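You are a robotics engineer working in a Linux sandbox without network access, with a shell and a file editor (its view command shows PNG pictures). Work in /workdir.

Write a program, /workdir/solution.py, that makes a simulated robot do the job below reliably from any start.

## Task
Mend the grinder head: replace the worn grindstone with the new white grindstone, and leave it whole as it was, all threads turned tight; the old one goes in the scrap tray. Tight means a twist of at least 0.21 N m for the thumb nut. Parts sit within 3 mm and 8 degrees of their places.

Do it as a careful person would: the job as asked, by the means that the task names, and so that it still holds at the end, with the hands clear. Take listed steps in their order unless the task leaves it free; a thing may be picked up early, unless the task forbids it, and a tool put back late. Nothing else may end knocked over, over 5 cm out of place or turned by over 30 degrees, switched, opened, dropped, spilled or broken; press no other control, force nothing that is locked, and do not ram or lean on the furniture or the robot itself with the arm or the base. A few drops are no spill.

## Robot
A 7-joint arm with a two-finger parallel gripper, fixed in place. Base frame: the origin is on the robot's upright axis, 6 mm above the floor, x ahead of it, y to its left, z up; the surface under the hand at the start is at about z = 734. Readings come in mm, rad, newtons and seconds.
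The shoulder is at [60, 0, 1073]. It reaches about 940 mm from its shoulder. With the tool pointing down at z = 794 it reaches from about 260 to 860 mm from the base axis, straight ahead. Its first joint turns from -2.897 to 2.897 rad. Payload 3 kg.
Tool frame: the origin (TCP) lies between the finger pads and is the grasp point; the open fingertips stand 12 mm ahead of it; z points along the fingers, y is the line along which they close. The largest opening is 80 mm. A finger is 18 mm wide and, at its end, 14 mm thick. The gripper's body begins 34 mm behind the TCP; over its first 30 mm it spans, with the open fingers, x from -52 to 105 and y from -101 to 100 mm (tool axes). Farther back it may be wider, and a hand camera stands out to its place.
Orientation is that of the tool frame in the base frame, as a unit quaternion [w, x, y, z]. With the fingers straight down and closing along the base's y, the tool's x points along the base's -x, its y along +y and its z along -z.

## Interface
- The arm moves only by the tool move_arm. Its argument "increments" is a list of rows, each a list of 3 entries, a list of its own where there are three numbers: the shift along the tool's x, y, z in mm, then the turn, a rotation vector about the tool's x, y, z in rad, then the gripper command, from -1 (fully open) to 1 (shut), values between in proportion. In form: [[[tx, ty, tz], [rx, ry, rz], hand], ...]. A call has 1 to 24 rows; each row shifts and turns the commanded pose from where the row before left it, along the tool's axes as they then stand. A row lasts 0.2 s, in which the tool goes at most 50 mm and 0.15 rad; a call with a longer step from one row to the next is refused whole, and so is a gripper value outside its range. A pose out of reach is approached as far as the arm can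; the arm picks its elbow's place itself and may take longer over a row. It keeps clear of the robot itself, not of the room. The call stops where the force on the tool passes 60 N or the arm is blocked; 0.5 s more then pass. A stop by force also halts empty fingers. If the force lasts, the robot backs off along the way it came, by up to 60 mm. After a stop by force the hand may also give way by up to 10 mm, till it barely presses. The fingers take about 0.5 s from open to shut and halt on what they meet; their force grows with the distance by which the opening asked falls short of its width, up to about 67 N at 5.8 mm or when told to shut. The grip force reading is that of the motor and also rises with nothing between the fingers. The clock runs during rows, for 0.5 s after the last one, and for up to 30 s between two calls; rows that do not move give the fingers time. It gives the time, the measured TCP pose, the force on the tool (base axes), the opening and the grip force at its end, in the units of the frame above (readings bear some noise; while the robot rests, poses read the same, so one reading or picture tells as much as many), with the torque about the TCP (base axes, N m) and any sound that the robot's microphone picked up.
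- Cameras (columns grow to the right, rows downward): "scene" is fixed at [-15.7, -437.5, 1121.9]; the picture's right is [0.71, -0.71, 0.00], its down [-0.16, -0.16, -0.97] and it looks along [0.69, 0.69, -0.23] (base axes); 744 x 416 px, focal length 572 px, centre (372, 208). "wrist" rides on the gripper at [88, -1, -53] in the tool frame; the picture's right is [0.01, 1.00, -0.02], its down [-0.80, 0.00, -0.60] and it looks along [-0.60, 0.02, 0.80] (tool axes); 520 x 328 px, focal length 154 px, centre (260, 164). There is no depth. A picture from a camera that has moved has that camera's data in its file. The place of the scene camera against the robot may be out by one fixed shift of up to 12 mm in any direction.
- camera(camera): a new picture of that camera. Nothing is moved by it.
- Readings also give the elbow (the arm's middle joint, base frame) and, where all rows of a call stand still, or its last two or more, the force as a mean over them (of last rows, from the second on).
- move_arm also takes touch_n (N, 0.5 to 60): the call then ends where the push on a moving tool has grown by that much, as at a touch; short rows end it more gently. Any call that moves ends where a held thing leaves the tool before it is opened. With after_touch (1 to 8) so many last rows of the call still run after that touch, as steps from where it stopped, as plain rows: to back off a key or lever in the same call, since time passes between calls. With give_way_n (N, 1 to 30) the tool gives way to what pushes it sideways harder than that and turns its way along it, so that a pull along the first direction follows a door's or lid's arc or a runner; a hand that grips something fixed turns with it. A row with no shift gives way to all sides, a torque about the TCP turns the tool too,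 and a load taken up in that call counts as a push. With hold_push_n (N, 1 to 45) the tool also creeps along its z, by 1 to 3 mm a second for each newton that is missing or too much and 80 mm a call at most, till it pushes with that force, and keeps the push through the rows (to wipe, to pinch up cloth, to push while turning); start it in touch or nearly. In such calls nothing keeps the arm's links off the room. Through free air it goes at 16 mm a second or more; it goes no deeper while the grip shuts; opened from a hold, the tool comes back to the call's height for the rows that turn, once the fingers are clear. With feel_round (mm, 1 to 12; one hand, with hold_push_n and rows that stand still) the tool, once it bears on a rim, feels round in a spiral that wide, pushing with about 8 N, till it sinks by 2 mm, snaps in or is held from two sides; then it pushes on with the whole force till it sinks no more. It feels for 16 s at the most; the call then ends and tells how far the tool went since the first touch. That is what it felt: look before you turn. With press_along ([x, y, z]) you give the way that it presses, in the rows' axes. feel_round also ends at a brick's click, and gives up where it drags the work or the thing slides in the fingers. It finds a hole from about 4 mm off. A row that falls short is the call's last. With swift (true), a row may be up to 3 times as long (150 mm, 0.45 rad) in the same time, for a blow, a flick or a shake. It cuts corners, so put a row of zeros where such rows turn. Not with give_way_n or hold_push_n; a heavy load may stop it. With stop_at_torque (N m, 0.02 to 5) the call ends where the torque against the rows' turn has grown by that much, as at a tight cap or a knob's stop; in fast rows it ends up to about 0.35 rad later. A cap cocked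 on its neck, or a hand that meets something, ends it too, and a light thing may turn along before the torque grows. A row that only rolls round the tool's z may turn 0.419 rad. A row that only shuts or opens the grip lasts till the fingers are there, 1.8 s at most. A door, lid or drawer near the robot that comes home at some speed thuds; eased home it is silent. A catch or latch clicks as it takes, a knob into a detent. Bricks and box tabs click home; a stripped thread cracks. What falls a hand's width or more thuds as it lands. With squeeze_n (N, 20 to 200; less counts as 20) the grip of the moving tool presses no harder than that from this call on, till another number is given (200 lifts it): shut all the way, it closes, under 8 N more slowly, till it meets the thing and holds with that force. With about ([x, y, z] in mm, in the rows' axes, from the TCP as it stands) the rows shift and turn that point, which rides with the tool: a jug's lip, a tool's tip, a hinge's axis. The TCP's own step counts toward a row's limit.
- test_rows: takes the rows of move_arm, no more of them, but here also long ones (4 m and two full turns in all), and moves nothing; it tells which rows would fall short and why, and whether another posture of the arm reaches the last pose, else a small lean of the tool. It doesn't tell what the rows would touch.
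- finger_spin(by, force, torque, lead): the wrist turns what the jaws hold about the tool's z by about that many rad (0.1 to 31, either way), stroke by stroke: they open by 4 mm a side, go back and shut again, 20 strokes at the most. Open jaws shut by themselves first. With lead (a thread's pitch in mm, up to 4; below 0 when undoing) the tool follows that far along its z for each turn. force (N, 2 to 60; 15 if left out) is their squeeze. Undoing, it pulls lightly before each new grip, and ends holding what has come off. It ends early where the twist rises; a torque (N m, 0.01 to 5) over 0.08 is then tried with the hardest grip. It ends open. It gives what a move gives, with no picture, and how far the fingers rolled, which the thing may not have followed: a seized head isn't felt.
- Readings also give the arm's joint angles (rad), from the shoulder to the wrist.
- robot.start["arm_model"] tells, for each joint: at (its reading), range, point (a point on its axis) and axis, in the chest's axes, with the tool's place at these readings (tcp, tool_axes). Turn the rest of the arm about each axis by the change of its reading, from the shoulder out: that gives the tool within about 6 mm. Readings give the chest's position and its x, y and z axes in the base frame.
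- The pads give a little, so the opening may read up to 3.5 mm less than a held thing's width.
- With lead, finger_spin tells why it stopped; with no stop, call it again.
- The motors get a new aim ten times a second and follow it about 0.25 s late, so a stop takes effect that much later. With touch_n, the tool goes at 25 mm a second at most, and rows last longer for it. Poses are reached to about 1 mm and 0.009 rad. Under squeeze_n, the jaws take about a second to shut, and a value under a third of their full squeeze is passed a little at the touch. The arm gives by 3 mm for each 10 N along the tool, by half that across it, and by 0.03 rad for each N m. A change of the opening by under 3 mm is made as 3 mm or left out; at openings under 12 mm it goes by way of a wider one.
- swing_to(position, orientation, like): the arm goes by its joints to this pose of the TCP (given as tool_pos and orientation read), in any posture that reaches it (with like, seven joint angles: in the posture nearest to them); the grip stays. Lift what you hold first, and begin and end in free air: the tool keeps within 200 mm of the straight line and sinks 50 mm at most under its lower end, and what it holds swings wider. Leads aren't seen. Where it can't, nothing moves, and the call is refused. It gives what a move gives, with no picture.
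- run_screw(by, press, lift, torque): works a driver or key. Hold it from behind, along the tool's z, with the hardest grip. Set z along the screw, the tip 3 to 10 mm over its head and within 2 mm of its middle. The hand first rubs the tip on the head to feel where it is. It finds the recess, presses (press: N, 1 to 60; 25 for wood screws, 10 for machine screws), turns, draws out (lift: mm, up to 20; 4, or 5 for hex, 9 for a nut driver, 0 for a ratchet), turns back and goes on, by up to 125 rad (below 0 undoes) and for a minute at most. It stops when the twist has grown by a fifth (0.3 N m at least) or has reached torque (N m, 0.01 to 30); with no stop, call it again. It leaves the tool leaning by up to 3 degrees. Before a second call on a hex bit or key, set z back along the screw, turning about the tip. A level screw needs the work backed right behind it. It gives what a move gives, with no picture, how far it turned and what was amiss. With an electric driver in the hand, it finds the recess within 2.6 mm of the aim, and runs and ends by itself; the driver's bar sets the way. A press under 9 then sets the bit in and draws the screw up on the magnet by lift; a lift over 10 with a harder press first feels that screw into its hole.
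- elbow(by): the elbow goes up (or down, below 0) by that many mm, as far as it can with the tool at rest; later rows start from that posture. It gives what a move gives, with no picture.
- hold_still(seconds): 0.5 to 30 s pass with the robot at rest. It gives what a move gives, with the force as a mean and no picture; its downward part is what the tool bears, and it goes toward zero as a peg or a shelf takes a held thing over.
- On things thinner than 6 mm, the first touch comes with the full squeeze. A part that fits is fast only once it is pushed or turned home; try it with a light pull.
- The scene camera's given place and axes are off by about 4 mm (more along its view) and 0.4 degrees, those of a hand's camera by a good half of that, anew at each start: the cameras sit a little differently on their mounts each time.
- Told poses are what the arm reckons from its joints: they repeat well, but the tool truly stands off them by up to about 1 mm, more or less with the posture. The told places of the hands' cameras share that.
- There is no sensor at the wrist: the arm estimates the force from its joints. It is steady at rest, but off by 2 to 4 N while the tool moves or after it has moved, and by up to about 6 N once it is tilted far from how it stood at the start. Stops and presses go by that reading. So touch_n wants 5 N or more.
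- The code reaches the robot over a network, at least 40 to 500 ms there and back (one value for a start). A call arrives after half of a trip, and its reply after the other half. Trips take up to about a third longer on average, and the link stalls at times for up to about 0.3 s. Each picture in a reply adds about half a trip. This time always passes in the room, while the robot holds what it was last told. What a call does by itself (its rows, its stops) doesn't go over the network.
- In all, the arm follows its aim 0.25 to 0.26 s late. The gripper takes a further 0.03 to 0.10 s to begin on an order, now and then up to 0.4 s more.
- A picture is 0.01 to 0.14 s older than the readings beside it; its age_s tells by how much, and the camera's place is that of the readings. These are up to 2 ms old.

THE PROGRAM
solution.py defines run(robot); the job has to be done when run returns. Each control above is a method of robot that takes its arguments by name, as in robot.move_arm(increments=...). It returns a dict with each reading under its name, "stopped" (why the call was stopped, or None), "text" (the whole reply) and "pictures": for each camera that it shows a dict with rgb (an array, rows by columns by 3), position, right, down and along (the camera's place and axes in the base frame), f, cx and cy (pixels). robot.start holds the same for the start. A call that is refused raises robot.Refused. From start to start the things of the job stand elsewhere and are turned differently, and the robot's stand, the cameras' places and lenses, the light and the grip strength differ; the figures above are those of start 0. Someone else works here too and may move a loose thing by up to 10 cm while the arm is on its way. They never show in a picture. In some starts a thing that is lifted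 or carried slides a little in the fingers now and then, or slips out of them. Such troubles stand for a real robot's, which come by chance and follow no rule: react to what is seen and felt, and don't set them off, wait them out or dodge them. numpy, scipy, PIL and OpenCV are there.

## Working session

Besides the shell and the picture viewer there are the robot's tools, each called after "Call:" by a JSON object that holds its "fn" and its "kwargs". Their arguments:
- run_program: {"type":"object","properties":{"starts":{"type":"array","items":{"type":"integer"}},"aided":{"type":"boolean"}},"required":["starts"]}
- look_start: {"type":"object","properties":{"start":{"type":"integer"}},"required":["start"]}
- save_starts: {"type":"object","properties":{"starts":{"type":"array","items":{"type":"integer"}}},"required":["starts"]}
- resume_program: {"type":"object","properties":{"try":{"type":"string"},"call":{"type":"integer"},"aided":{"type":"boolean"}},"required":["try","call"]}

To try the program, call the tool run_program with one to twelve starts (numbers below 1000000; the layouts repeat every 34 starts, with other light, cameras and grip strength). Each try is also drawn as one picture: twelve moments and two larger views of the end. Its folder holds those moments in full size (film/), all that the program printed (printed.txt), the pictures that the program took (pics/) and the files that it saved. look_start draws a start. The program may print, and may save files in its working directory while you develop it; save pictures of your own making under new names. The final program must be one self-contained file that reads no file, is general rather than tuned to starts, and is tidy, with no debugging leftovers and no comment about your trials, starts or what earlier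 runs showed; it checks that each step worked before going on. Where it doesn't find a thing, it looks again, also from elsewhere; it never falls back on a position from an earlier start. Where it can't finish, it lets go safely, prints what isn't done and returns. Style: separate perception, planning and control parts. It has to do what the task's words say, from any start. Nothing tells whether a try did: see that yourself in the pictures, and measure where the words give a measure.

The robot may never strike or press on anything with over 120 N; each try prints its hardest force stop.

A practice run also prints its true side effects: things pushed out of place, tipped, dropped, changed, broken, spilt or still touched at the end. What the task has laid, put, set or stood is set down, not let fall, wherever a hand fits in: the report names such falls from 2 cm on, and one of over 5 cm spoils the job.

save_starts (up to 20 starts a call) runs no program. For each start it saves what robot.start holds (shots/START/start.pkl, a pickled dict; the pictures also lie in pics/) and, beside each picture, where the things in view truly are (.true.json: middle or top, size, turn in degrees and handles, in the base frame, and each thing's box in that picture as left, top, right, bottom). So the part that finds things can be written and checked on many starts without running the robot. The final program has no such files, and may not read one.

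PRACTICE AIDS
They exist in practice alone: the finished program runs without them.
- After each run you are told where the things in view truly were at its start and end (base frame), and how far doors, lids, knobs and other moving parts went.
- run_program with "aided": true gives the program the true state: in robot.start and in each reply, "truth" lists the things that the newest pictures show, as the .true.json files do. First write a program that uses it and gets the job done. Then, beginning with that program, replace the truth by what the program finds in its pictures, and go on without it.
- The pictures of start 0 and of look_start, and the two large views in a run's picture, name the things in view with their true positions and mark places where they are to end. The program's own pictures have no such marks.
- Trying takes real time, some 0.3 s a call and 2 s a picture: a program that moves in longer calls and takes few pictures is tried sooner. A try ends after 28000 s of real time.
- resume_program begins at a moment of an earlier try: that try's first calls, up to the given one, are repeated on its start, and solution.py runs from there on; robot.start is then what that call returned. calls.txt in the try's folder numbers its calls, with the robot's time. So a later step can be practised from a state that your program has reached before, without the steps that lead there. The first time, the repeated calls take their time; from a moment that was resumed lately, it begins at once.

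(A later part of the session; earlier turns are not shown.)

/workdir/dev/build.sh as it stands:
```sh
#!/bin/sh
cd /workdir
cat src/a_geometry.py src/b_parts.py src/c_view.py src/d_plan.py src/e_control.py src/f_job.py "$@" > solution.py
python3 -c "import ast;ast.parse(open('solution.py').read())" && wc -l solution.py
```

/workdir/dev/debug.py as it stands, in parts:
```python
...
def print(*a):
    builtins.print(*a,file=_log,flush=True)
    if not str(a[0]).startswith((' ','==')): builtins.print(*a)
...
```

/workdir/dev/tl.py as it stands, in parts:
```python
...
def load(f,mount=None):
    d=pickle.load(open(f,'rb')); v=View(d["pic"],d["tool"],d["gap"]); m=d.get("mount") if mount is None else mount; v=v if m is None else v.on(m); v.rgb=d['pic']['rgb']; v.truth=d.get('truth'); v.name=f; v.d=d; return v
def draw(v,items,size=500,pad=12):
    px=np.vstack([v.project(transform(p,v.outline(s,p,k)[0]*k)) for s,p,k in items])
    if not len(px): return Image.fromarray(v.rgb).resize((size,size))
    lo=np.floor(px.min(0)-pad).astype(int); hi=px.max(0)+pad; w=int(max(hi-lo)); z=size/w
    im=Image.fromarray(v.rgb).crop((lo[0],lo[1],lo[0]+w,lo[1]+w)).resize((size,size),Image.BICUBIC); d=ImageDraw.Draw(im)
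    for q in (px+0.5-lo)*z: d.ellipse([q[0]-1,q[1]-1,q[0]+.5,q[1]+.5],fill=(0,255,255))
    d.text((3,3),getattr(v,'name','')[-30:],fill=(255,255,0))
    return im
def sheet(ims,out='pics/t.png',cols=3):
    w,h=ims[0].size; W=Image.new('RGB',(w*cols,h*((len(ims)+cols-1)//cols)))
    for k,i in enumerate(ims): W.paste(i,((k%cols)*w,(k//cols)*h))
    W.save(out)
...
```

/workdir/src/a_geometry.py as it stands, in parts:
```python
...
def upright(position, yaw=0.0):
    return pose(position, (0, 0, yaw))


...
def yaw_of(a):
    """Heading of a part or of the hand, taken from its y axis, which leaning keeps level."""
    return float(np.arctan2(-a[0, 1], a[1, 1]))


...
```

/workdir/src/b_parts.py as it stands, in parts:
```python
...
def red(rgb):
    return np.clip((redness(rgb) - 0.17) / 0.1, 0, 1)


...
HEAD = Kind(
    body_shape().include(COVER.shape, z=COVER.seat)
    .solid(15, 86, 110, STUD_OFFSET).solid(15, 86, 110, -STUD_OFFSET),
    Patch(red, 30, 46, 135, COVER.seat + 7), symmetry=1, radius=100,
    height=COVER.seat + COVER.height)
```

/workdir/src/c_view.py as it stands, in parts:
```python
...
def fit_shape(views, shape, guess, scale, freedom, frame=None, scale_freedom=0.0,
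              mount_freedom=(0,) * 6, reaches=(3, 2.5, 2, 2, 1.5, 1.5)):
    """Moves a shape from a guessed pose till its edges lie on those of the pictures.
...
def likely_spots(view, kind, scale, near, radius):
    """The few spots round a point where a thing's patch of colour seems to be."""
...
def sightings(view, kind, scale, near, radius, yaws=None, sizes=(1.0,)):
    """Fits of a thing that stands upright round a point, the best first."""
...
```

```bash
cd /workdir && cat dev/tl.py dev/cases.py dev/t11.py dev/t12.py dev/sub.py; ls runs; df -h /workdir | tail -1
```

```text
import pickle,glob,sys,json,time
for _f in ('a_geometry','b_parts','c_view'): exec(open(f'/workdir/src/{_f}.py').read())
from PIL import Image, ImageDraw
def load(f,mount=None):
    d=pickle.load(open(f,'rb')); v=View(d["pic"],d["tool"],d["gap"]); m=d.get("mount") if mount is None else mount; v=v if m is None else v.on(m); v.rgb=d['pic']['rgb']; v.truth=d.get('truth'); v.name=f; v.d=d; return v
def draw(v,items,size=500,pad=12):
    px=np.vstack([v.project(transform(p,v.outline(s,p,k)[0]*k)) for s,p,k in items])
    if not len(px): return Image.fromarray(v.rgb).resize((size,size))
    lo=np.floor(px.min(0)-pad).astype(int); hi=px.max(0)+pad; w=int(max(hi-lo)); z=size/w
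    im=Image.fromarray(v.rgb).crop((lo[0],lo[1],lo[0]+w,lo[1]+w)).resize((size,size),Image.BICUBIC); d=ImageDraw.Draw(im)
    for q in (px+0.5-lo)*z: d.ellipse([q[0]-1,q[1]-1,q[0]+.5,q[1]+.5],fill=(0,255,255))
    d.text((3,3),getattr(v,'name','')[-30:],fill=(255,255,0))
    return im
def sheet(ims,out='pics/t.png',cols=3):
    w,h=ims[0].size; W=Image.new('RGB',(w*cols,h*((len(ims)+cols-1)//cols)))
    for k,i in enumerate(ims): W.paste(i,((k%cols)*w,(k//cols)*h))
    W.save(out)
def shot(s):
    d=pickle.load(open(f'/workdir/shots/{s}/start.pkl','rb')); T={}
    for c in('scene','wrist'):
        j=json.load(open(f'/workdir/shots/{s}/pics/000_{c}.true.json'))
        for t in (j if isinstance(j,list) else j.get('things')): T[t['name']]=t
    return d,T
exec(open('/workdir/dev/tl.py').read())
import re
np.set_printoptions(suppress=True,precision=2,linewidth=200)
KINDS={'cover':'COVER','upper plate':'PLATE','auger':'AUGER','worn grindstone':'WORN_STONE','white grindstone':'WHITE_STONE','left thumb nut':'NUT','right thumb nut':'NUT','scrap tray':'TRAY'}
def examines(pattern):
    out=[]
    for run in sorted(glob.glob(pattern)):
        for l in open(run+'/log.txt'):
            m=re.match(r'\s+EXAMINE (.*?) \| (\d+) (\d+) \| (\S+) (\S+) (\S+) \| q (\S+) .* true (.*) cpu',l)
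            if m:
                spot=np.array([float(m.group(k)) for k in (4,5,6)]); tr=sorted(eval(m.group(8)),key=lambda t:apart(t[0],spot))
                out.append(dict(run=run,name=m.group(1),ks=range(int(m.group(2)),int(m.group(3))+1),spot=spot,q=float(m.group(7)),true=tr[0] if tr else None,d=apart(tr[0][0],spot) if tr else 999))
    return out
def views_of(c,screens=True):
    vs=[load(f"{c['run']}/v{k:03d}.pkl") for k in c['ks']]; th=vs[0].d['things']; H=th[-1]
    c['scale']=H['scale']; c['H']=H['place']; c['kind']=globals()[KINDS[c['name']]]; c['seat']=[t for t in th if t['name']==c['name']][0]['seat']
    c['shapes']=[(BODY,H['place'],H['scale'])]+[(globals()[KINDS[t['name']]].shape,t['place'],t['scale']) for t in th[:-1] if t['name']!=c['name']]
    if screens and c['spot'][2]<H['place'][2,3]+30:
        for v in vs: v.screens=c['shapes']
    return vs
def crop(v,p,r,size=300):
    u=v.project(np.array(p,float)); w=r/v.pixel_size(np.array(p,float))
    return Image.fromarray(v.rgb).transform((size,size),Image.EXTENT,(u[0]+.5-w,u[1]+.5-w,u[0]+.5+w,u[1]+.5+w),Image.BICUBIC)
exec(open('/workdir/dev/tl.py').read())
np.set_printoptions(suppress=True,precision=2,linewidth=200)
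ims=[]
for run,ks,kinds,spot in (('018_start11',(12,14,15,16),[AUGER,replace(AUGER,underside=Shape().polygon(6, 6.7, 0, np.pi / 2, 1).helix(14, 3, 31.6, -2.5))],(525,372)),('018_start10',(25,27,28),[PLATE],None)):
    vs=[load(f'runs/{run}/v{k:03d}.pkl') for k in ks]
    H=vs[0].d['things'][-1]
    if spot is None: spot=np.array([t for t in vs[0].truth if t['name'].startswith('upper')][0]['centre'][:2])+(15,10)
    print([ (t['name'],t['centre'],t['tilt']) for t in vs[0].truth if t['name'][:4] in('uppe','feed')])
    for kind in kinds:
        t0=time.time(); f=fallen_place(vs,kind,H['scale'],at_height(spot,H['place'][2,3]))
        print(run,round(f.quality,2),transform(f.place,kind.height/2*UP*f.scale),np.degrees(tilt_of(f.place)),time.time()-t0)
        S=Shape().include(kind.shape).include(kind.underside)
        ims+=[draw(v,[(S,f.place,f.scale)],400) for v in vs]
sheet(ims,cols=4)
# offline check of the righting planner
import pickle,time,sys
for f in ('a_geometry','b_parts','c_view','d_plan'): exec(open(f'/workdir/src/{f}.py').read())
np.set_printoptions(suppress=True,precision=2,linewidth=200)
def bench_of(run,n):
    d=pickle.load(open(f'{run}/v{n:03d}.pkl','rb')); o=pickle.load(open(f'{run}/v001.pkl','rb'))
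    H=d['things'][-1]; b=Bench(Thing('head',HEAD,H['scale'],H['place']),View(o['pic'],o['tool'],o['gap']).on(d['mount']))
    for t,s in zip(b.things,d['things']): t.place,t.mounted,t.scale=s['place'],s['mounted'],s['scale']
    return b,Reach(pickle.load(open(f'{run}/start.pkl','rb')))
if __name__=='__main__':
  b,reach=bench_of('runs/021_start19',20)
  for part,tilt in ((b.nuts[0],180),(b.nuts[0],90),(b.stack[2],90),(b.stack[1],180),(b.stack[0],180),(b.stack[0],119),(b.white,149),(b.white,180),(b.white,8)):
    old=part.place
    part.place=rested(part.hull,upright(old[:3,3],1.0)@pose(turn=(np.radians(tilt),0,0)),b.z)
    t0=time.time(); gs=plan_regrips(part,b,reach); t1=time.time()
    if gs:
        g=gs[0]; tp=plan_tippings(part,g,b,reach)
        print(part.name,tilt,len(gs),'lean',np.degrees(lean_of(g.tool)).round(),g.tool[2,:2],'z',(g.tool[2,3]-b.z).round(1),'w',round(g.width),'landing',np.degrees(tilt_of(g.landing)).round(),len(tp),round(t1-t0,1),round(time.time()-t1,1))
        if tp: print('    ',[(round(t[2,3]-b.z),round(np.degrees(lean_of(t))),round(np.degrees(tilt_of(t@g.held)))) for t in tp[0][0]+tp[0][1]])
    else: print(part.name,tilt,'none')
    part.place=old
def sub(p,pairs):
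    s=open(p).read()
    for a,b in pairs:
        assert s.count(a)==1,(p,a,s.count(a))
        s=s.replace(a,b)
    open(p,'w').write(s)
def between(p,a,b,new):
    s=open(p).read(); i=s.index(a); j=s.index(b,i+1) if b else len(s)
    open(p,'w').write(s[:i]+new+s[j:])
003_start0
004_start0
005_start0
006_start0
007_start0
008_start0
009_start0
010_start0
011_start0
012_start0
013_start13
013_start16
013_start2
013_start5
013_start7
013_start9
014_start16
014_start2
014_start5
014_start9
015_start16
015_start2
015_start5
015_start9
016_start1
016_start3
016_start7
016_start8
017_start7
018_start10
018_start11
018_start12
018_start14
018_start15
018_start16
018_start17
018_start18
018_start4
018_start5
018_start6
018_start7
019_start11
019_start17
019_start4
020_start0
021_start19
021_start20
021_start21
021_start22
022_start21
022_start23
022_start24
022_start25
/dev/vda        252G  3.2G   78G   4% /
```

```bash
cd /workdir && dev/build.sh dev/debug.py && grep -c "DROP" solution.py
```

```text
1973 solution.py
0
```

Call:
{"fn": "run_program", "kwargs": {"starts": [26,27,28,29,30,31,32,33]}}

```text
start 26: the program ran to its end; ended at 103 s after 36 calls; force stops 0; side effects: none; picture: runs/023_start26/film.png
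truly, at the start (base frame, mm): white grindstone middle [506.0, 463.0, 749.0], turned -173.0 degrees; upper grinding plate middle [425.0, 651.0, 815.0], turned -40.0 degrees; throat cover middle [425.0, 651.0, 837.0], turned -40.0 degrees; thumb nut middle [371.0, 696.0, 831.0], turned 93.0 degrees; thumb nut middle [478.0, 605.0, 831.0], turned 89.0 degrees; millhead scrap top [214.0, 781.0, 739.0], turned -56.0 degrees
truly, at the end (base frame, mm): white grindstone middle [506.0, 463.0, 749.0], turned -173.0 degrees; upper grinding plate middle [425.0, 651.0, 815.0], turned -40.0 degrees; throat cover middle [425.0, 651.0, 837.0], turned -40.0 degrees; thumb nut middle [371.0, 696.0, 831.0], turned 93.0 degrees; thumb nut middle [478.0, 605.0, 831.0], turned 89.0 degrees; millhead scrap top [214.0, 781.0, 739.0], turned -56.0 degrees
!! SETBACK find_head() the arm was stopped on its way
!! SETBACK find_head() the arm was stopped on its way
!! SETBACK find_head() the arm was stopped on its way
Stopped: the arm was stopped on its way. Nothing is done.

start 27: the program ran to its end; ended at 594 s after 278 calls; force stops 0; side effects: none; picture: runs/023_start27/film.png
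truly, at the start (base frame, mm): white grindstone middle [477.0, 400.0, 750.0], turned -158.0 degrees; feed auger middle [347.0, 583.0, 835.0], turned -2.0 degrees; upper grinding plate middle [347.0, 583.0, 817.0], turned -2.0 degrees; throat cover middle [347.0, 583.0, 839.0], turned -2.0 degrees; thumb nut middle [276.0, 585.0, 833.0], turned 160.0 degrees; thumb nut middle [417.0, 581.0, 832.0], turned -2.0 degrees; scrap tray middle [144.0, 658.0, 752.0], turned -29.0 degrees
truly, at the end (base frame, mm): feed auger middle [347.0, 583.0, 835.0], turned -2.0 degrees; upper grinding plate middle [347.0, 583.0, 817.0], turned -2.0 degrees; throat cover middle [347.0, 584.0, 839.0], turned -2.0 degrees; thumb nut middle [276.0, 585.0, 832.0], turned 75.0 degrees; thumb nut middle [417.0, 581.0, 832.0], turned 80.0 degrees; worn grindstone middle [142.0, 656.0, 755.0], turned -9.0 degrees; millhead scrap top [144.0, 658.0, 740.0], turned -29.0 degrees; scrap tray middle [144.0, 658.0, 752.0], turned -29.0 degrees
The grinder head is mended.

start 28: the program ran to its end; ended at 714 s after 327 calls; force stops 0; side effects: none; picture: runs/023_start28/film.png
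truly, at the start (base frame, mm): white grindstone middle [532.0, 387.0, 748.0], turned 22.0 degrees; feed auger middle [565.0, 532.0, 833.0], turned -49.0 degrees; upper grinding plate middle [565.0, 532.0, 814.0], turned -49.0 degrees; throat cover middle [565.0, 532.0, 837.0], turned -49.0 degrees; thumb nut middle [518.0, 586.0, 830.0], turned -49.0 degrees; thumb nut middle [611.0, 478.0, 831.0], turned 72.0 degrees; millhead scrap top [395.0, 726.0, 737.0], turned -82.0 degrees
truly, at the end (base frame, mm): feed auger middle [565.0, 532.0, 833.0], turned -50.0 degrees; upper grinding plate middle [565.0, 533.0, 814.0], turned -49.0 degrees; throat cover middle [565.0, 532.0, 837.0], turned -49.0 degrees; thumb nut middle [518.0, 586.0, 830.0], turned 93.0 degrees; thumb nut middle [611.0, 478.0, 830.0], turned 30.0 degrees; worn grindstone middle [396.0, 725.0, 751.0], turned -22.0 degrees; millhead scrap top [395.0, 726.0, 737.0], turned -82.0 degrees; scrap tray middle [395.0, 726.0, 748.0], turned -82.0 degrees
The grinder head is mended.

start 29: the program ran to its end; ended at 667 s after 301 calls; force stops 0; side effects: none; picture: runs/023_start29/film.png
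truly, at the start (base frame, mm): white grindstone middle [614.0, 334.0, 749.0], turned -47.0 degrees; feed auger middle [501.0, 547.0, 834.0], turned -45.0 degrees; upper grinding plate middle [501.0, 547.0, 815.0], turned -45.0 degrees; throat cover middle [501.0, 547.0, 838.0], turned -45.0 degrees; thumb nut middle [451.0, 597.0, 834.0], turned 3.0 degrees; thumb nut middle [550.0, 497.0, 833.0], turned 6.0 degrees; millhead scrap top [363.0, 737.0, 739.0], turned -74.0 degrees
truly, at the end (base frame, mm): feed auger middle [500.0, 547.0, 834.0], turned -46.0 degrees; upper grinding plate middle [501.0, 547.0, 815.0], turned -45.0 degrees; throat cover middle [501.0, 547.0, 838.0], turned -45.0 degrees; thumb nut middle [451.0, 597.0, 831.0], turned -2.0 degrees; thumb nut middle [550.0, 497.0, 831.0], turned -1.0 degrees; worn grindstone middle [349.0, 731.0, 753.0], turned -25.0 degrees; millhead scrap top [363.0, 737.0, 739.0], turned -74.0 degrees; scrap tray middle [363.0, 737.0, 749.0], turned -74.0 degrees
The grinder head is mended.

start 30: the program ran to its end; ended at 672 s after 351 calls; force stops 0; side effects: none; picture: runs/023_start30/film.png
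truly, at the start (base frame, mm): white grindstone middle [661.0, 381.0, 750.0], turned -20.0 degrees; upper grinding plate middle [491.0, 574.0, 820.0], turned -44.0 degrees; throat cover middle [491.0, 574.0, 843.0], turned -44.0 degrees; thumb nut middle [438.0, 625.0, 836.0], turned -44.0 degrees; thumb nut middle [545.0, 523.0, 836.0], turned -44.0 degrees; millhead scrap top [277.0, 659.0, 739.0], turned -14.0 degrees; scrap tray middle [277.0, 659.0, 751.0], turned -14.0 degrees
truly, at the end (base frame, mm): feed auger middle [492.0, 574.0, 839.0], turned -42.0 degrees; upper grinding plate middle [492.0, 574.0, 820.0], turned -44.0 degrees; throat cover middle [492.0, 575.0, 843.0], turned -44.0 degrees; thumb nut middle [438.0, 625.0, 836.0], turned 88.0 degrees; thumb nut middle [545.0, 523.0, 836.0], turned 83.0 degrees; worn grindstone middle [279.0, 660.0, 754.0], turned -14.0 degrees; millhead scrap top [277.0, 659.0, 739.0], turned -14.0 degrees; scrap tray middle [277.0, 659.0, 751.0], turned -14.0 degrees; leaflet middle [682.0, 722.0, 877.0], turned -54.0 degrees
The grinder head is mended.

start 31: the program ran to its end; ended at 675 s after 330 calls; force stops 0; side effects: none; picture: runs/023_start31/film.png
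truly, at the start (base frame, mm): white grindstone middle [451.0, 401.0, 750.0], turned -100.0 degrees; upper grinding plate middle [411.0, 659.0, 818.0], turned -43.0 degrees; throat cover middle [411.0, 659.0, 842.0], turned -43.0 degrees; thumb nut middle [358.0, 709.0, 836.0], turned -52.0 degrees; thumb nut middle [465.0, 609.0, 836.0], turned -88.0 degrees; millhead scrap top [193.0, 750.0, 739.0], turned -6.0 degrees
truly, at the end (base frame, mm): feed auger middle [411.0, 660.0, 838.0], turned -42.0 degrees; upper grinding plate middle [412.0, 660.0, 818.0], turned -43.0 degrees; throat cover middle [412.0, 660.0, 842.0], turned -43.0 degrees; thumb nut middle [358.0, 709.0, 835.0], turned -62.0 degrees; thumb nut middle [465.0, 609.0, 835.0], turned 76.0 degrees; worn grindstone middle [195.0, 751.0, 754.0], turned -6.0 degrees; millhead scrap top [193.0, 750.0, 739.0], turned -6.0 degrees; scrap tray middle [193.0, 750.0, 749.0], turned -6.0 degrees
The grinder head is mended.

start 32: the program ran to its end; ended at 577 s after 282 calls; force stops 0; side effects: none; picture: runs/023_start32/film.png
truly, at the start (base frame, mm): white grindstone middle [522.0, 238.0, 748.0], turned 97.0 degrees; upper grinding plate middle [524.0, 498.0, 815.0], turned -50.0 degrees; throat cover middle [524.0, 498.0, 837.0], turned -50.0 degrees; thumb nut middle [479.0, 552.0, 830.0], turned -50.0 degrees; thumb nut middle [569.0, 443.0, 832.0], turned 96.0 degrees; millhead scrap top [349.0, 657.0, 738.0], turned -78.0 degrees
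truly, at the end (base frame, mm): feed auger middle [524.0, 497.0, 833.0], turned -51.0 degrees; upper grinding plate middle [524.0, 498.0, 815.0], turned -50.0 degrees; throat cover middle [525.0, 498.0, 837.0], turned -50.0 degrees; thumb nut middle [479.0, 552.0, 830.0], turned 34.0 degrees; thumb nut middle [569.0, 443.0, 830.0], turned -3.0 degrees; worn grindstone middle [348.0, 654.0, 752.0], turned -28.0 degrees; millhead scrap top [349.0, 657.0, 738.0], turned -78.0 degrees; scrap tray middle [349.0, 657.0, 749.0], turned -78.0 degrees
The grinder head is mended.

start 33: the program ran to its end; ended at 677 s after 319 calls; force stops 0; side effects: none; picture: runs/023_start33/film.png
truly, at the start (base frame, mm): white grindstone middle [348.0, 494.0, 757.0], turned 135.0 degrees; feed auger middle [372.0, 653.0, 846.0], turned -39.0 degrees; upper grinding plate middle [372.0, 653.0, 826.0], turned -39.0 degrees; throat cover middle [372.0, 653.0, 850.0], turned -39.0 degrees; thumb nut middle [315.0, 699.0, 845.0], turned -133.0 degrees; thumb nut middle [429.0, 606.0, 845.0], turned 177.0 degrees; millhead scrap top [169.0, 762.0, 746.0], turned -69.0 degrees
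truly, at the end (base frame, mm): feed auger middle [372.0, 653.0, 846.0], turned -39.0 degrees; upper grinding plate middle [372.0, 653.0, 826.0], turned -39.0 degrees; throat cover middle [373.0, 653.0, 850.0], turned -39.0 degrees; thumb nut middle [315.0, 699.0, 843.0], turned 0.0 degrees; thumb nut middle [429.0, 606.0, 843.0], turned -5.0 degrees; worn grindstone middle [169.0, 762.0, 761.0], turned -4.0 degrees; millhead scrap top [169.0, 762.0, 746.0], turned -69.0 degrees; scrap tray middle [169.0, 762.0, 757.0], turned -69.0 degrees
The grinder head is mended.
```

```bash
cd /workdir && cat runs/023_start26/log.txt | cut -c1-330; for s in 27 28 29 30 31 32 33; do echo $s; grep -E "SLID|SETBACK|HEAD" runs/023_start$s/log.txt | cut -c1-150; done
```

```text
== survey() call 0
== find_head() call 0
  #1 t5.6 find_head n10 p[320.6, 465.8, 1058.8] y60.7 l0 F[0.1, -1.0, 0.1] Mz-0.05 g80.1/0.0 
  #2 picture v001 ['find_head']
   sightings [(0.3, 410, 626), (0.23, 397, 620)]
  #3 t11.6 find_head n10 p[-97.6, 422.0, 1113.6] y110.5 l0 F[0.4, -0.6, 0.1] Mz0.23 g80.1/0.0 
  #4 picture v002 ['find_head']
  #5 picture v003 ['find_head']
  #6 t17.9 find_head n10 p[324.4, 474.8, 1058.4] y60.8 l0 F[-0.2, -1.4, 0.8] Mz-0.03 g80.1/0.1 
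  #7 picture v004 ['find_head']
   sightings [(0.28, 410, 626), (0.2, 398, 623)]
  #8 t21.7 find_head n5 p[469.3, 614.3, 1058.3] y56.5 l0 F[1.5, -1.4, 0.7] Mz0.12 g80.1/0.0 
  #9 picture v005 ['find_head']
   sightings [(0.34, 604, 715), (0.24, 614, 685)]
  #10 t26.2 find_head n9 p[343.3, 263.0, 1058.0] y43.1 l0 F[-1.2, -2.0, -0.6] Mz0.2 g80.1/0.0 
  #11 picture v006 ['find_head']
   sightings [(0.17, 406, 548), (0.15, 405, 530)]
  #12 t32.6 find_head n15 p[-112.4, 259.2, 1098.1] y114.3 l0 F[-0.8, 0.1, 0.3] Mz0.09 g80.1/0.0 out of reach, approached as far as the arm can: row 11 (row 11: the arm would meet the robot's body; short by 22.0 mm and 0.052 rad)
!! SETBACK find_head() the arm was stopped on its way
== survey() call 12
== find_head() call 12
  #13 t37.8 find_head n11 p[321.7, 465.7, 1056.9] y60.8 l1 F[-1.0, -0.7, 0.5] Mz0.05 g80.1/0.1 
  #14 picture v007 ['find_head']
   sightings [(0.28, 411, 626), (0.18, 397, 621)]
  #15 t42.6 find_head n10 p[-99.5, 421.9, 1112.9] y110.4 l0 F[0.8, -1.5, 1.2] Mz0.19 g80.1/0.1 
  #16 picture v008 ['find_head']
  #17 picture v009 ['find_head']
  #18 t49.8 find_head n10 p[321.6, 475.6, 1057.3] y61.2 l0 F[0.9, -2.2, 1.3] Mz0.04 g80.1/0.0 
  #19 picture v010 ['find_head']
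   sightings [(0.29, 410, 627), (0.21, 398, 623)]
  #20 t54.4 find_head n5 p[343.4, 264.8, 1057.4] y42.9 l0 F[-0.7, -0.2, 0.3] Mz0.06 g80.1/0.1 
  #21 picture v011 ['find_head']
   sightings [(0.17, 409, 537), (0.15, 417, 539)]
  #22 t58.7 find_head n9 p[467.5, 615.3, 1057.0] y56.2 l0 F[1.5, -1.2, -0.3] Mz0.05 g80.1/0.0 
  #23 picture v012 ['find_head']
   sightings [(0.34, 604, 715), (0.24, 614, 685)]
  #24 t67.5 find_head n20 p[-138.3, 334.6, 1100.5] y125.7 l0 F[-0.5, -1.6, 2.2] Mz-0.09 g80.1/0.0 out of reach, approached as far as the arm can: row 16 (row 16: the arm would meet the robot's body; short by 16.0 mm and 0.035 rad)
!! SETBACK find_head() the arm was stopped on its way
== survey() call 24
== find_head() call 24
  #25 t73.3 find_head n11 p[322.0, 466.6, 1058.7] y60.8 l0 F[1.4, -1.8, -0.8] Mz0.1 g80.1/0.1 
  #26 picture v013 ['find_head']
   sightings [(0.24, 410, 626), (0.21, 398, 622)]
  #27 t78.8 find_head n10 p[-96.4, 421.2, 1113.1] y110.6 l0 F[-0.5, -1.8, 0.0] Mz0.18 g80.1/0.1 
  #28 picture v014 ['find_head']
  #29 picture v015 ['find_head']
  #30 t86.0 find_head n10 p[322.2, 474.1, 1059.9] y60.9 l0 F[0.6, -0.5, -0.4] Mz0.09 g80.1/0.0 
  #31 picture v016 ['find_head']
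   sightings [(0.29, 411, 626), (0.22, 399, 622)]
  #32 t89.7 find_head n5 p[342.1, 263.8, 1059.5] y42.9 l0 F[0.1, -0.8, 0.7] Mz0.22 g80.1/0.0 
  #33 picture v017 ['find_head']
   sightings [(0.16, 400, 524), (0.15, 400, 528)]
  #34 t94.9 find_head n9 p[471.7, 622.1, 1058.8] y56.7 l0 F[0.6, -0.2, 1.8] Mz0.14 g80.1/0.0 
  #35 picture v018 ['find_head']
   sightings [(0.34, 604, 715), (0.26, 614, 685)]
  #36 t103.0 find_head n20 p[-202.2, 308.6, 1106.1] y133.1 l0 F[0.3, -1.3, 1.2] Mz-0.02 g80.1/0.0 out of reach, approached as far as the arm can: row 18 (row 18: the arm would meet the robot's body; short by 31.0 mm and 0.052 rad)
!! SETBACK find_head() the arm was stopped on its way
Stopped: the arm was stopped on its way. Nothing is done.
27
   HEAD [345.5  584.75 731.36] yaw -1.4 tilt 0.0 1.0038 q 0.65 mount [-0.17 -0.27  1.6 ] [-4.96  7.66  2.55] []
   HEAD [346.47 583.31 731.2 ] yaw -1.8 tilt 0.0 1.008 q 0.68 mount [-0.86 -0.09 -1.04] [-0.29  4.13 -0.66] []
   HEAD [346.42 583.35 735.9 ] yaw -1.7 tilt 0.0 0.9984 q 0.67 mount [-0.44  2.34 -2.66] [1.09 2.78 0.38] []
   SLID left thumb nut [166.33 488.24 776.21] yaw -12.6 tilt 2.2
   SLID right thumb nut [539.72 508.87 773.92] yaw 0.0 tilt 1.1
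28
   HEAD [561.84 529.89 730.91] yaw -49.4 tilt 0.0 1.0118 q 0.66 mount [ 0.1   0.42 -3.94] [ 0.07 -2.31 -1.52] []
   HEAD [564.7  532.71 727.83] yaw -49.4 tilt 0.0 1.0128 q 0.66 mount [0.2  1.31 1.63] [-0.52 -3.31 -0.63] []
   HEAD [564.67 532.7  733.2 ] yaw -49.4 tilt 0.0 1.007 q 0.66 mount [-0.1   4.26 -1.23] [-0.2  -3.01 -0.52] []
   SLID left thumb nut [360.55 565.08 775.85] yaw -52.6 tilt 1.3
   SLID right thumb nut [644.65 342.39 774.3 ] yaw -52.5 tilt 0.7
   SLID cover [379.87 443.14 773.39] yaw -49.4 tilt 0.5
   SLID upper plate [537.99 237.44 772.48] yaw -49.3 tilt 0.3
29
   HEAD [501.06 550.04 732.67] yaw -44.8 tilt 0.0 1.0003 q 0.65 mount [-0.1   0.05 -0.31] [-0.63  1.67  0.18] []
   HEAD [500.08 548.1  733.91] yaw -44.9 tilt 0.0 0.9983 q 0.68 mount [-0.6  -1.29 -1.47] [-0.91  1.92  0.83] []
   HEAD [500.13 548.14 735.2 ] yaw -44.9 tilt 0.0 1.0008 q 0.68 mount [-0.8  -0.46 -3.07] [-1.2   1.81  1.51] []
   SLID left thumb nut [298.   577.47 777.97] yaw -36.0 tilt 0.2
   SLID right thumb nut [507.21 341.79 777.22] yaw -36.2 tilt 0.9
   SLID cover [334.59 426.87 775.68] yaw -45.0 tilt 0.5
30
   HEAD [491.13 572.29 731.28] yaw -44.5 tilt 0.0 1.0538 q 0.66 mount [-0.01 -0.12  1.9 ] [ 0.82  1.43 -3.81] []
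   HEAD [491.4  574.28 732.  ] yaw -44.1 tilt 0.0 1.0568 q 0.68 mount [1.33 1.38 2.98] [-0.07  0.63 -2.46] []
   HEAD [491.34 574.3  735.2 ] yaw -44.1 tilt 0.0 1.0445 q 0.68 mount [1.28 2.59 2.95] [ 0.15  1.11 -3.61] []
   SLID left thumb nut [298.   507.82 773.53] yaw -29.7 tilt 0.1
   SLID cover [371.89 407.97 775.5 ] yaw -44.0 tilt 0.4
   SLID upper plate [500.92 267.3  774.17] yaw -44.2 tilt 0.5
   SLID left thumb nut [441.34 625.56 853.36] yaw -30.5 tilt 2.0
31
   HEAD [409.72 657.95 735.54] yaw -43.3 tilt 0.0 1.0308 q 0.7 mount [-0.44  0.36 -5.09] [ 0.61 -0.48 -3.59] []
   HEAD [411.08 659.52 732.26] yaw -43.2 tilt 0.0 1.0342 q 0.7 mount [-0.63  0.18 -1.22] [ 0.6  -1.24 -3.13] []
   HEAD [411.1  659.55 735.  ] yaw -43.2 tilt 0.0 1.0343 q 0.7 mount [-0.86  1.61 -3.63] [ 0.59 -1.07 -3.14] []
   SLID left thumb nut [213.1  600.86 772.65] yaw -31.0 tilt 1.2
   SLID right thumb nut [528.45 486.01 773.94] yaw -43.1 tilt 1.3
   SLID worn grindstone [193.9  751.75 779.03] yaw -7.0 tilt 1.0
   SLID left thumb nut [360.27 708.63 853.25] yaw -51.1 tilt 1.5
32
   HEAD [522.74 496.18 732.37] yaw -51.6 tilt 0.0 1.0024 q 0.63 mount [ 0.14  0.   -0.67] [-8.4  -6.5   8.25] []
   HEAD [522.88 497.15 732.38] yaw -50.8 tilt 0.0 1.0032 q 0.65 mount [ 0.31 -0.54  0.58] [-11.23  -5.57   7.8 ] []
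   HEAD [522.84 497.16 734.3 ] yaw -50.9 tilt 0.0 0.9984 q 0.64 mount [0.33 0.33 0.33] [-10.94  -5.17   7.57] []
   SLID left thumb nut [315.27 504.48 772.71] yaw -37.2 tilt 1.2
   SLID right thumb nut [605.78 309.56 771.84] yaw -41.4 tilt 2.3
   SLID cover [355.74 380.12 774.95] yaw -50.5 tilt 0.9
   SLID upper plate [199.8  524.57 773.55] yaw -50.5 tilt 0.7
   SLID left thumb nut [480.75 550.73 848.01] yaw -51.4 tilt 0.8
33
   HEAD [371.64 651.38 735.22] yaw -39.3 tilt 0.0 1.0593 q 0.65 mount [-0.08 -0.05  0.35] [ 0.55 -0.85  1.3 ] []
   HEAD [372.29 652.84 736.98] yaw -38.8 tilt 0.0 1.0565 q 0.67 mount [0.05 1.34 2.17] [-2.03 -1.48  1.32] []
   HEAD [372.23 652.84 742.3 ] yaw -38.8 tilt 0.0 1.039 q 0.66 mount [-0.    3.46  1.49] [-1.15 -0.67  0.59] []
   SLID right thumb nut [474.43 474.66 781.93] yaw -25.2 tilt 1.5
   SLID cover [423.83 359.54 782.37] yaw -38.7 tilt 0.2
   SLID worn grindstone [169.77 761.95 782.55] yaw -17.4 tilt 1.3
   SLID upper plate [372.4  652.56 873.21] yaw -35.9 tilt 0.1
```

View /workdir/runs/023_start26/film.png

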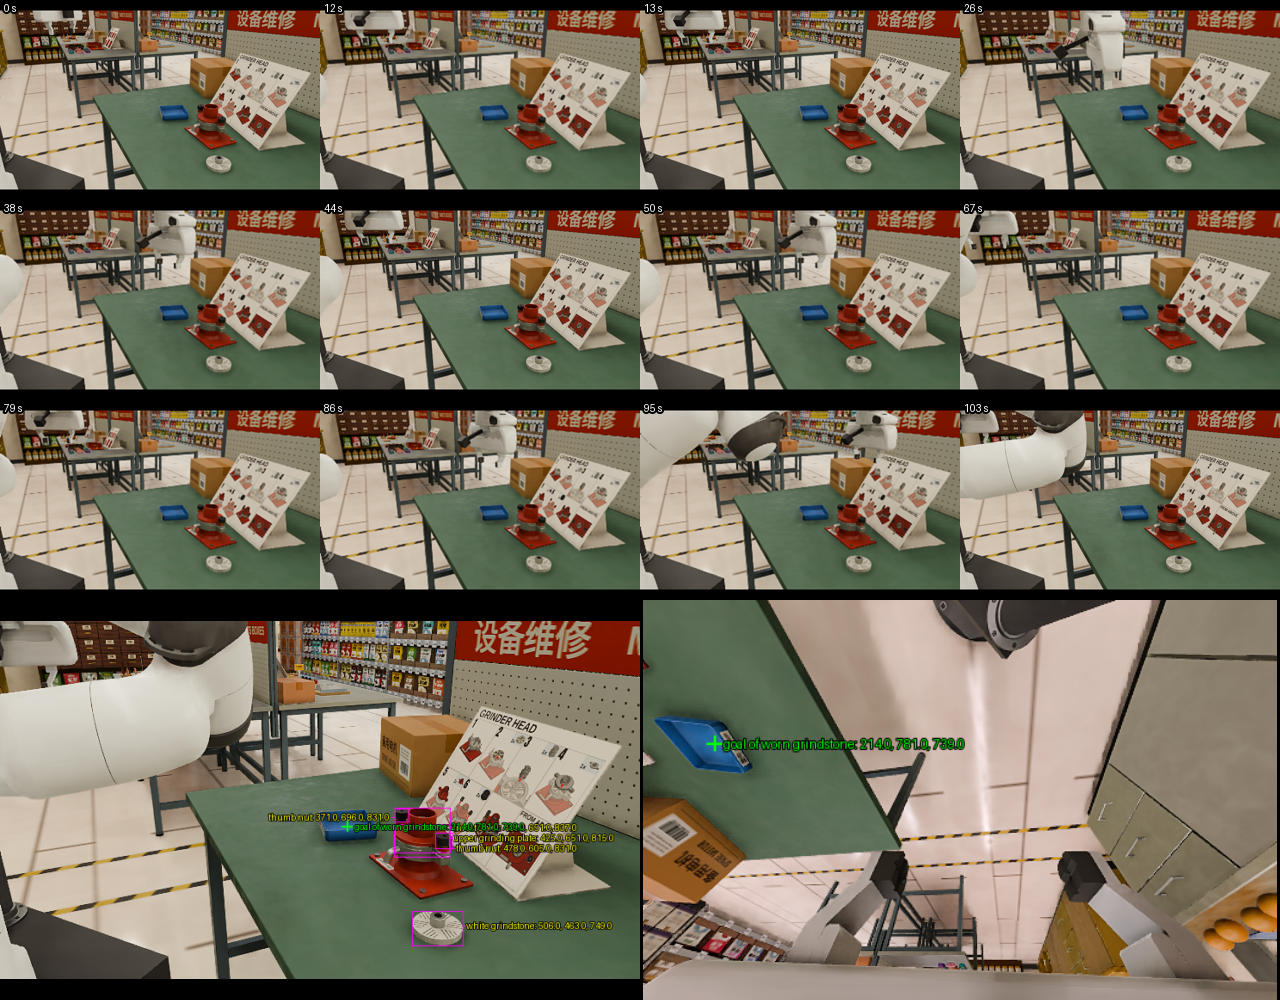

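```bash
cd /workdir && cat > dev/t14.py <<'EOF'
exec(open('/workdir/dev/cases.py').read())
v=load('runs/023_start26/v001.pkl')
spot=np.array([418,640,734.]); yaw=np.radians(60.7)
print(likely_spots(v,HEAD,1.0,spot,150))
s=sightings(v,HEAD,1.0,spot,150,(yaw-np.pi,yaw),(0.95,1.05))
for x in s: print(x.quality,x.place[:3,3],np.degrees(yaw_of(x.place)),x.scale)
f=fit_shape([v],HEAD.shape,upright((425,651,734),np.radians(-40)),1.0,(4,4,0,0,0,0.1),scale_freedom=0.03)
print(f.quality,f.place[:3,3],f.scale)
r=Image.fromarray((red(v.colour)*255).astype(np.uint8)).convert('RGB')
v2=copy(v); v2.rgb=np.array(r)
sheet([draw(v,[(HEAD.shape,s[0].place,s[0].scale)],500,30),draw(v,[(HEAD.shape,f.place,f.scale)],500,30),draw(v2,[(HEAD.shape,f.place,f.scale)],500,30)])
EOF
python3 dev/t14.py
```

```text
[array([395.  , 599.75, 734.  ])]
0.23103346715898324 [397.53 620.46 734.  ] -38.8028434172658 1.0070912519289825
0.18992641242345457 [404.63 621.56 734.  ] -19.61603687644613 0.9517250961416163
0.6536881984400883 [423.32 650.59 734.  ] 0.9951077117257335
```

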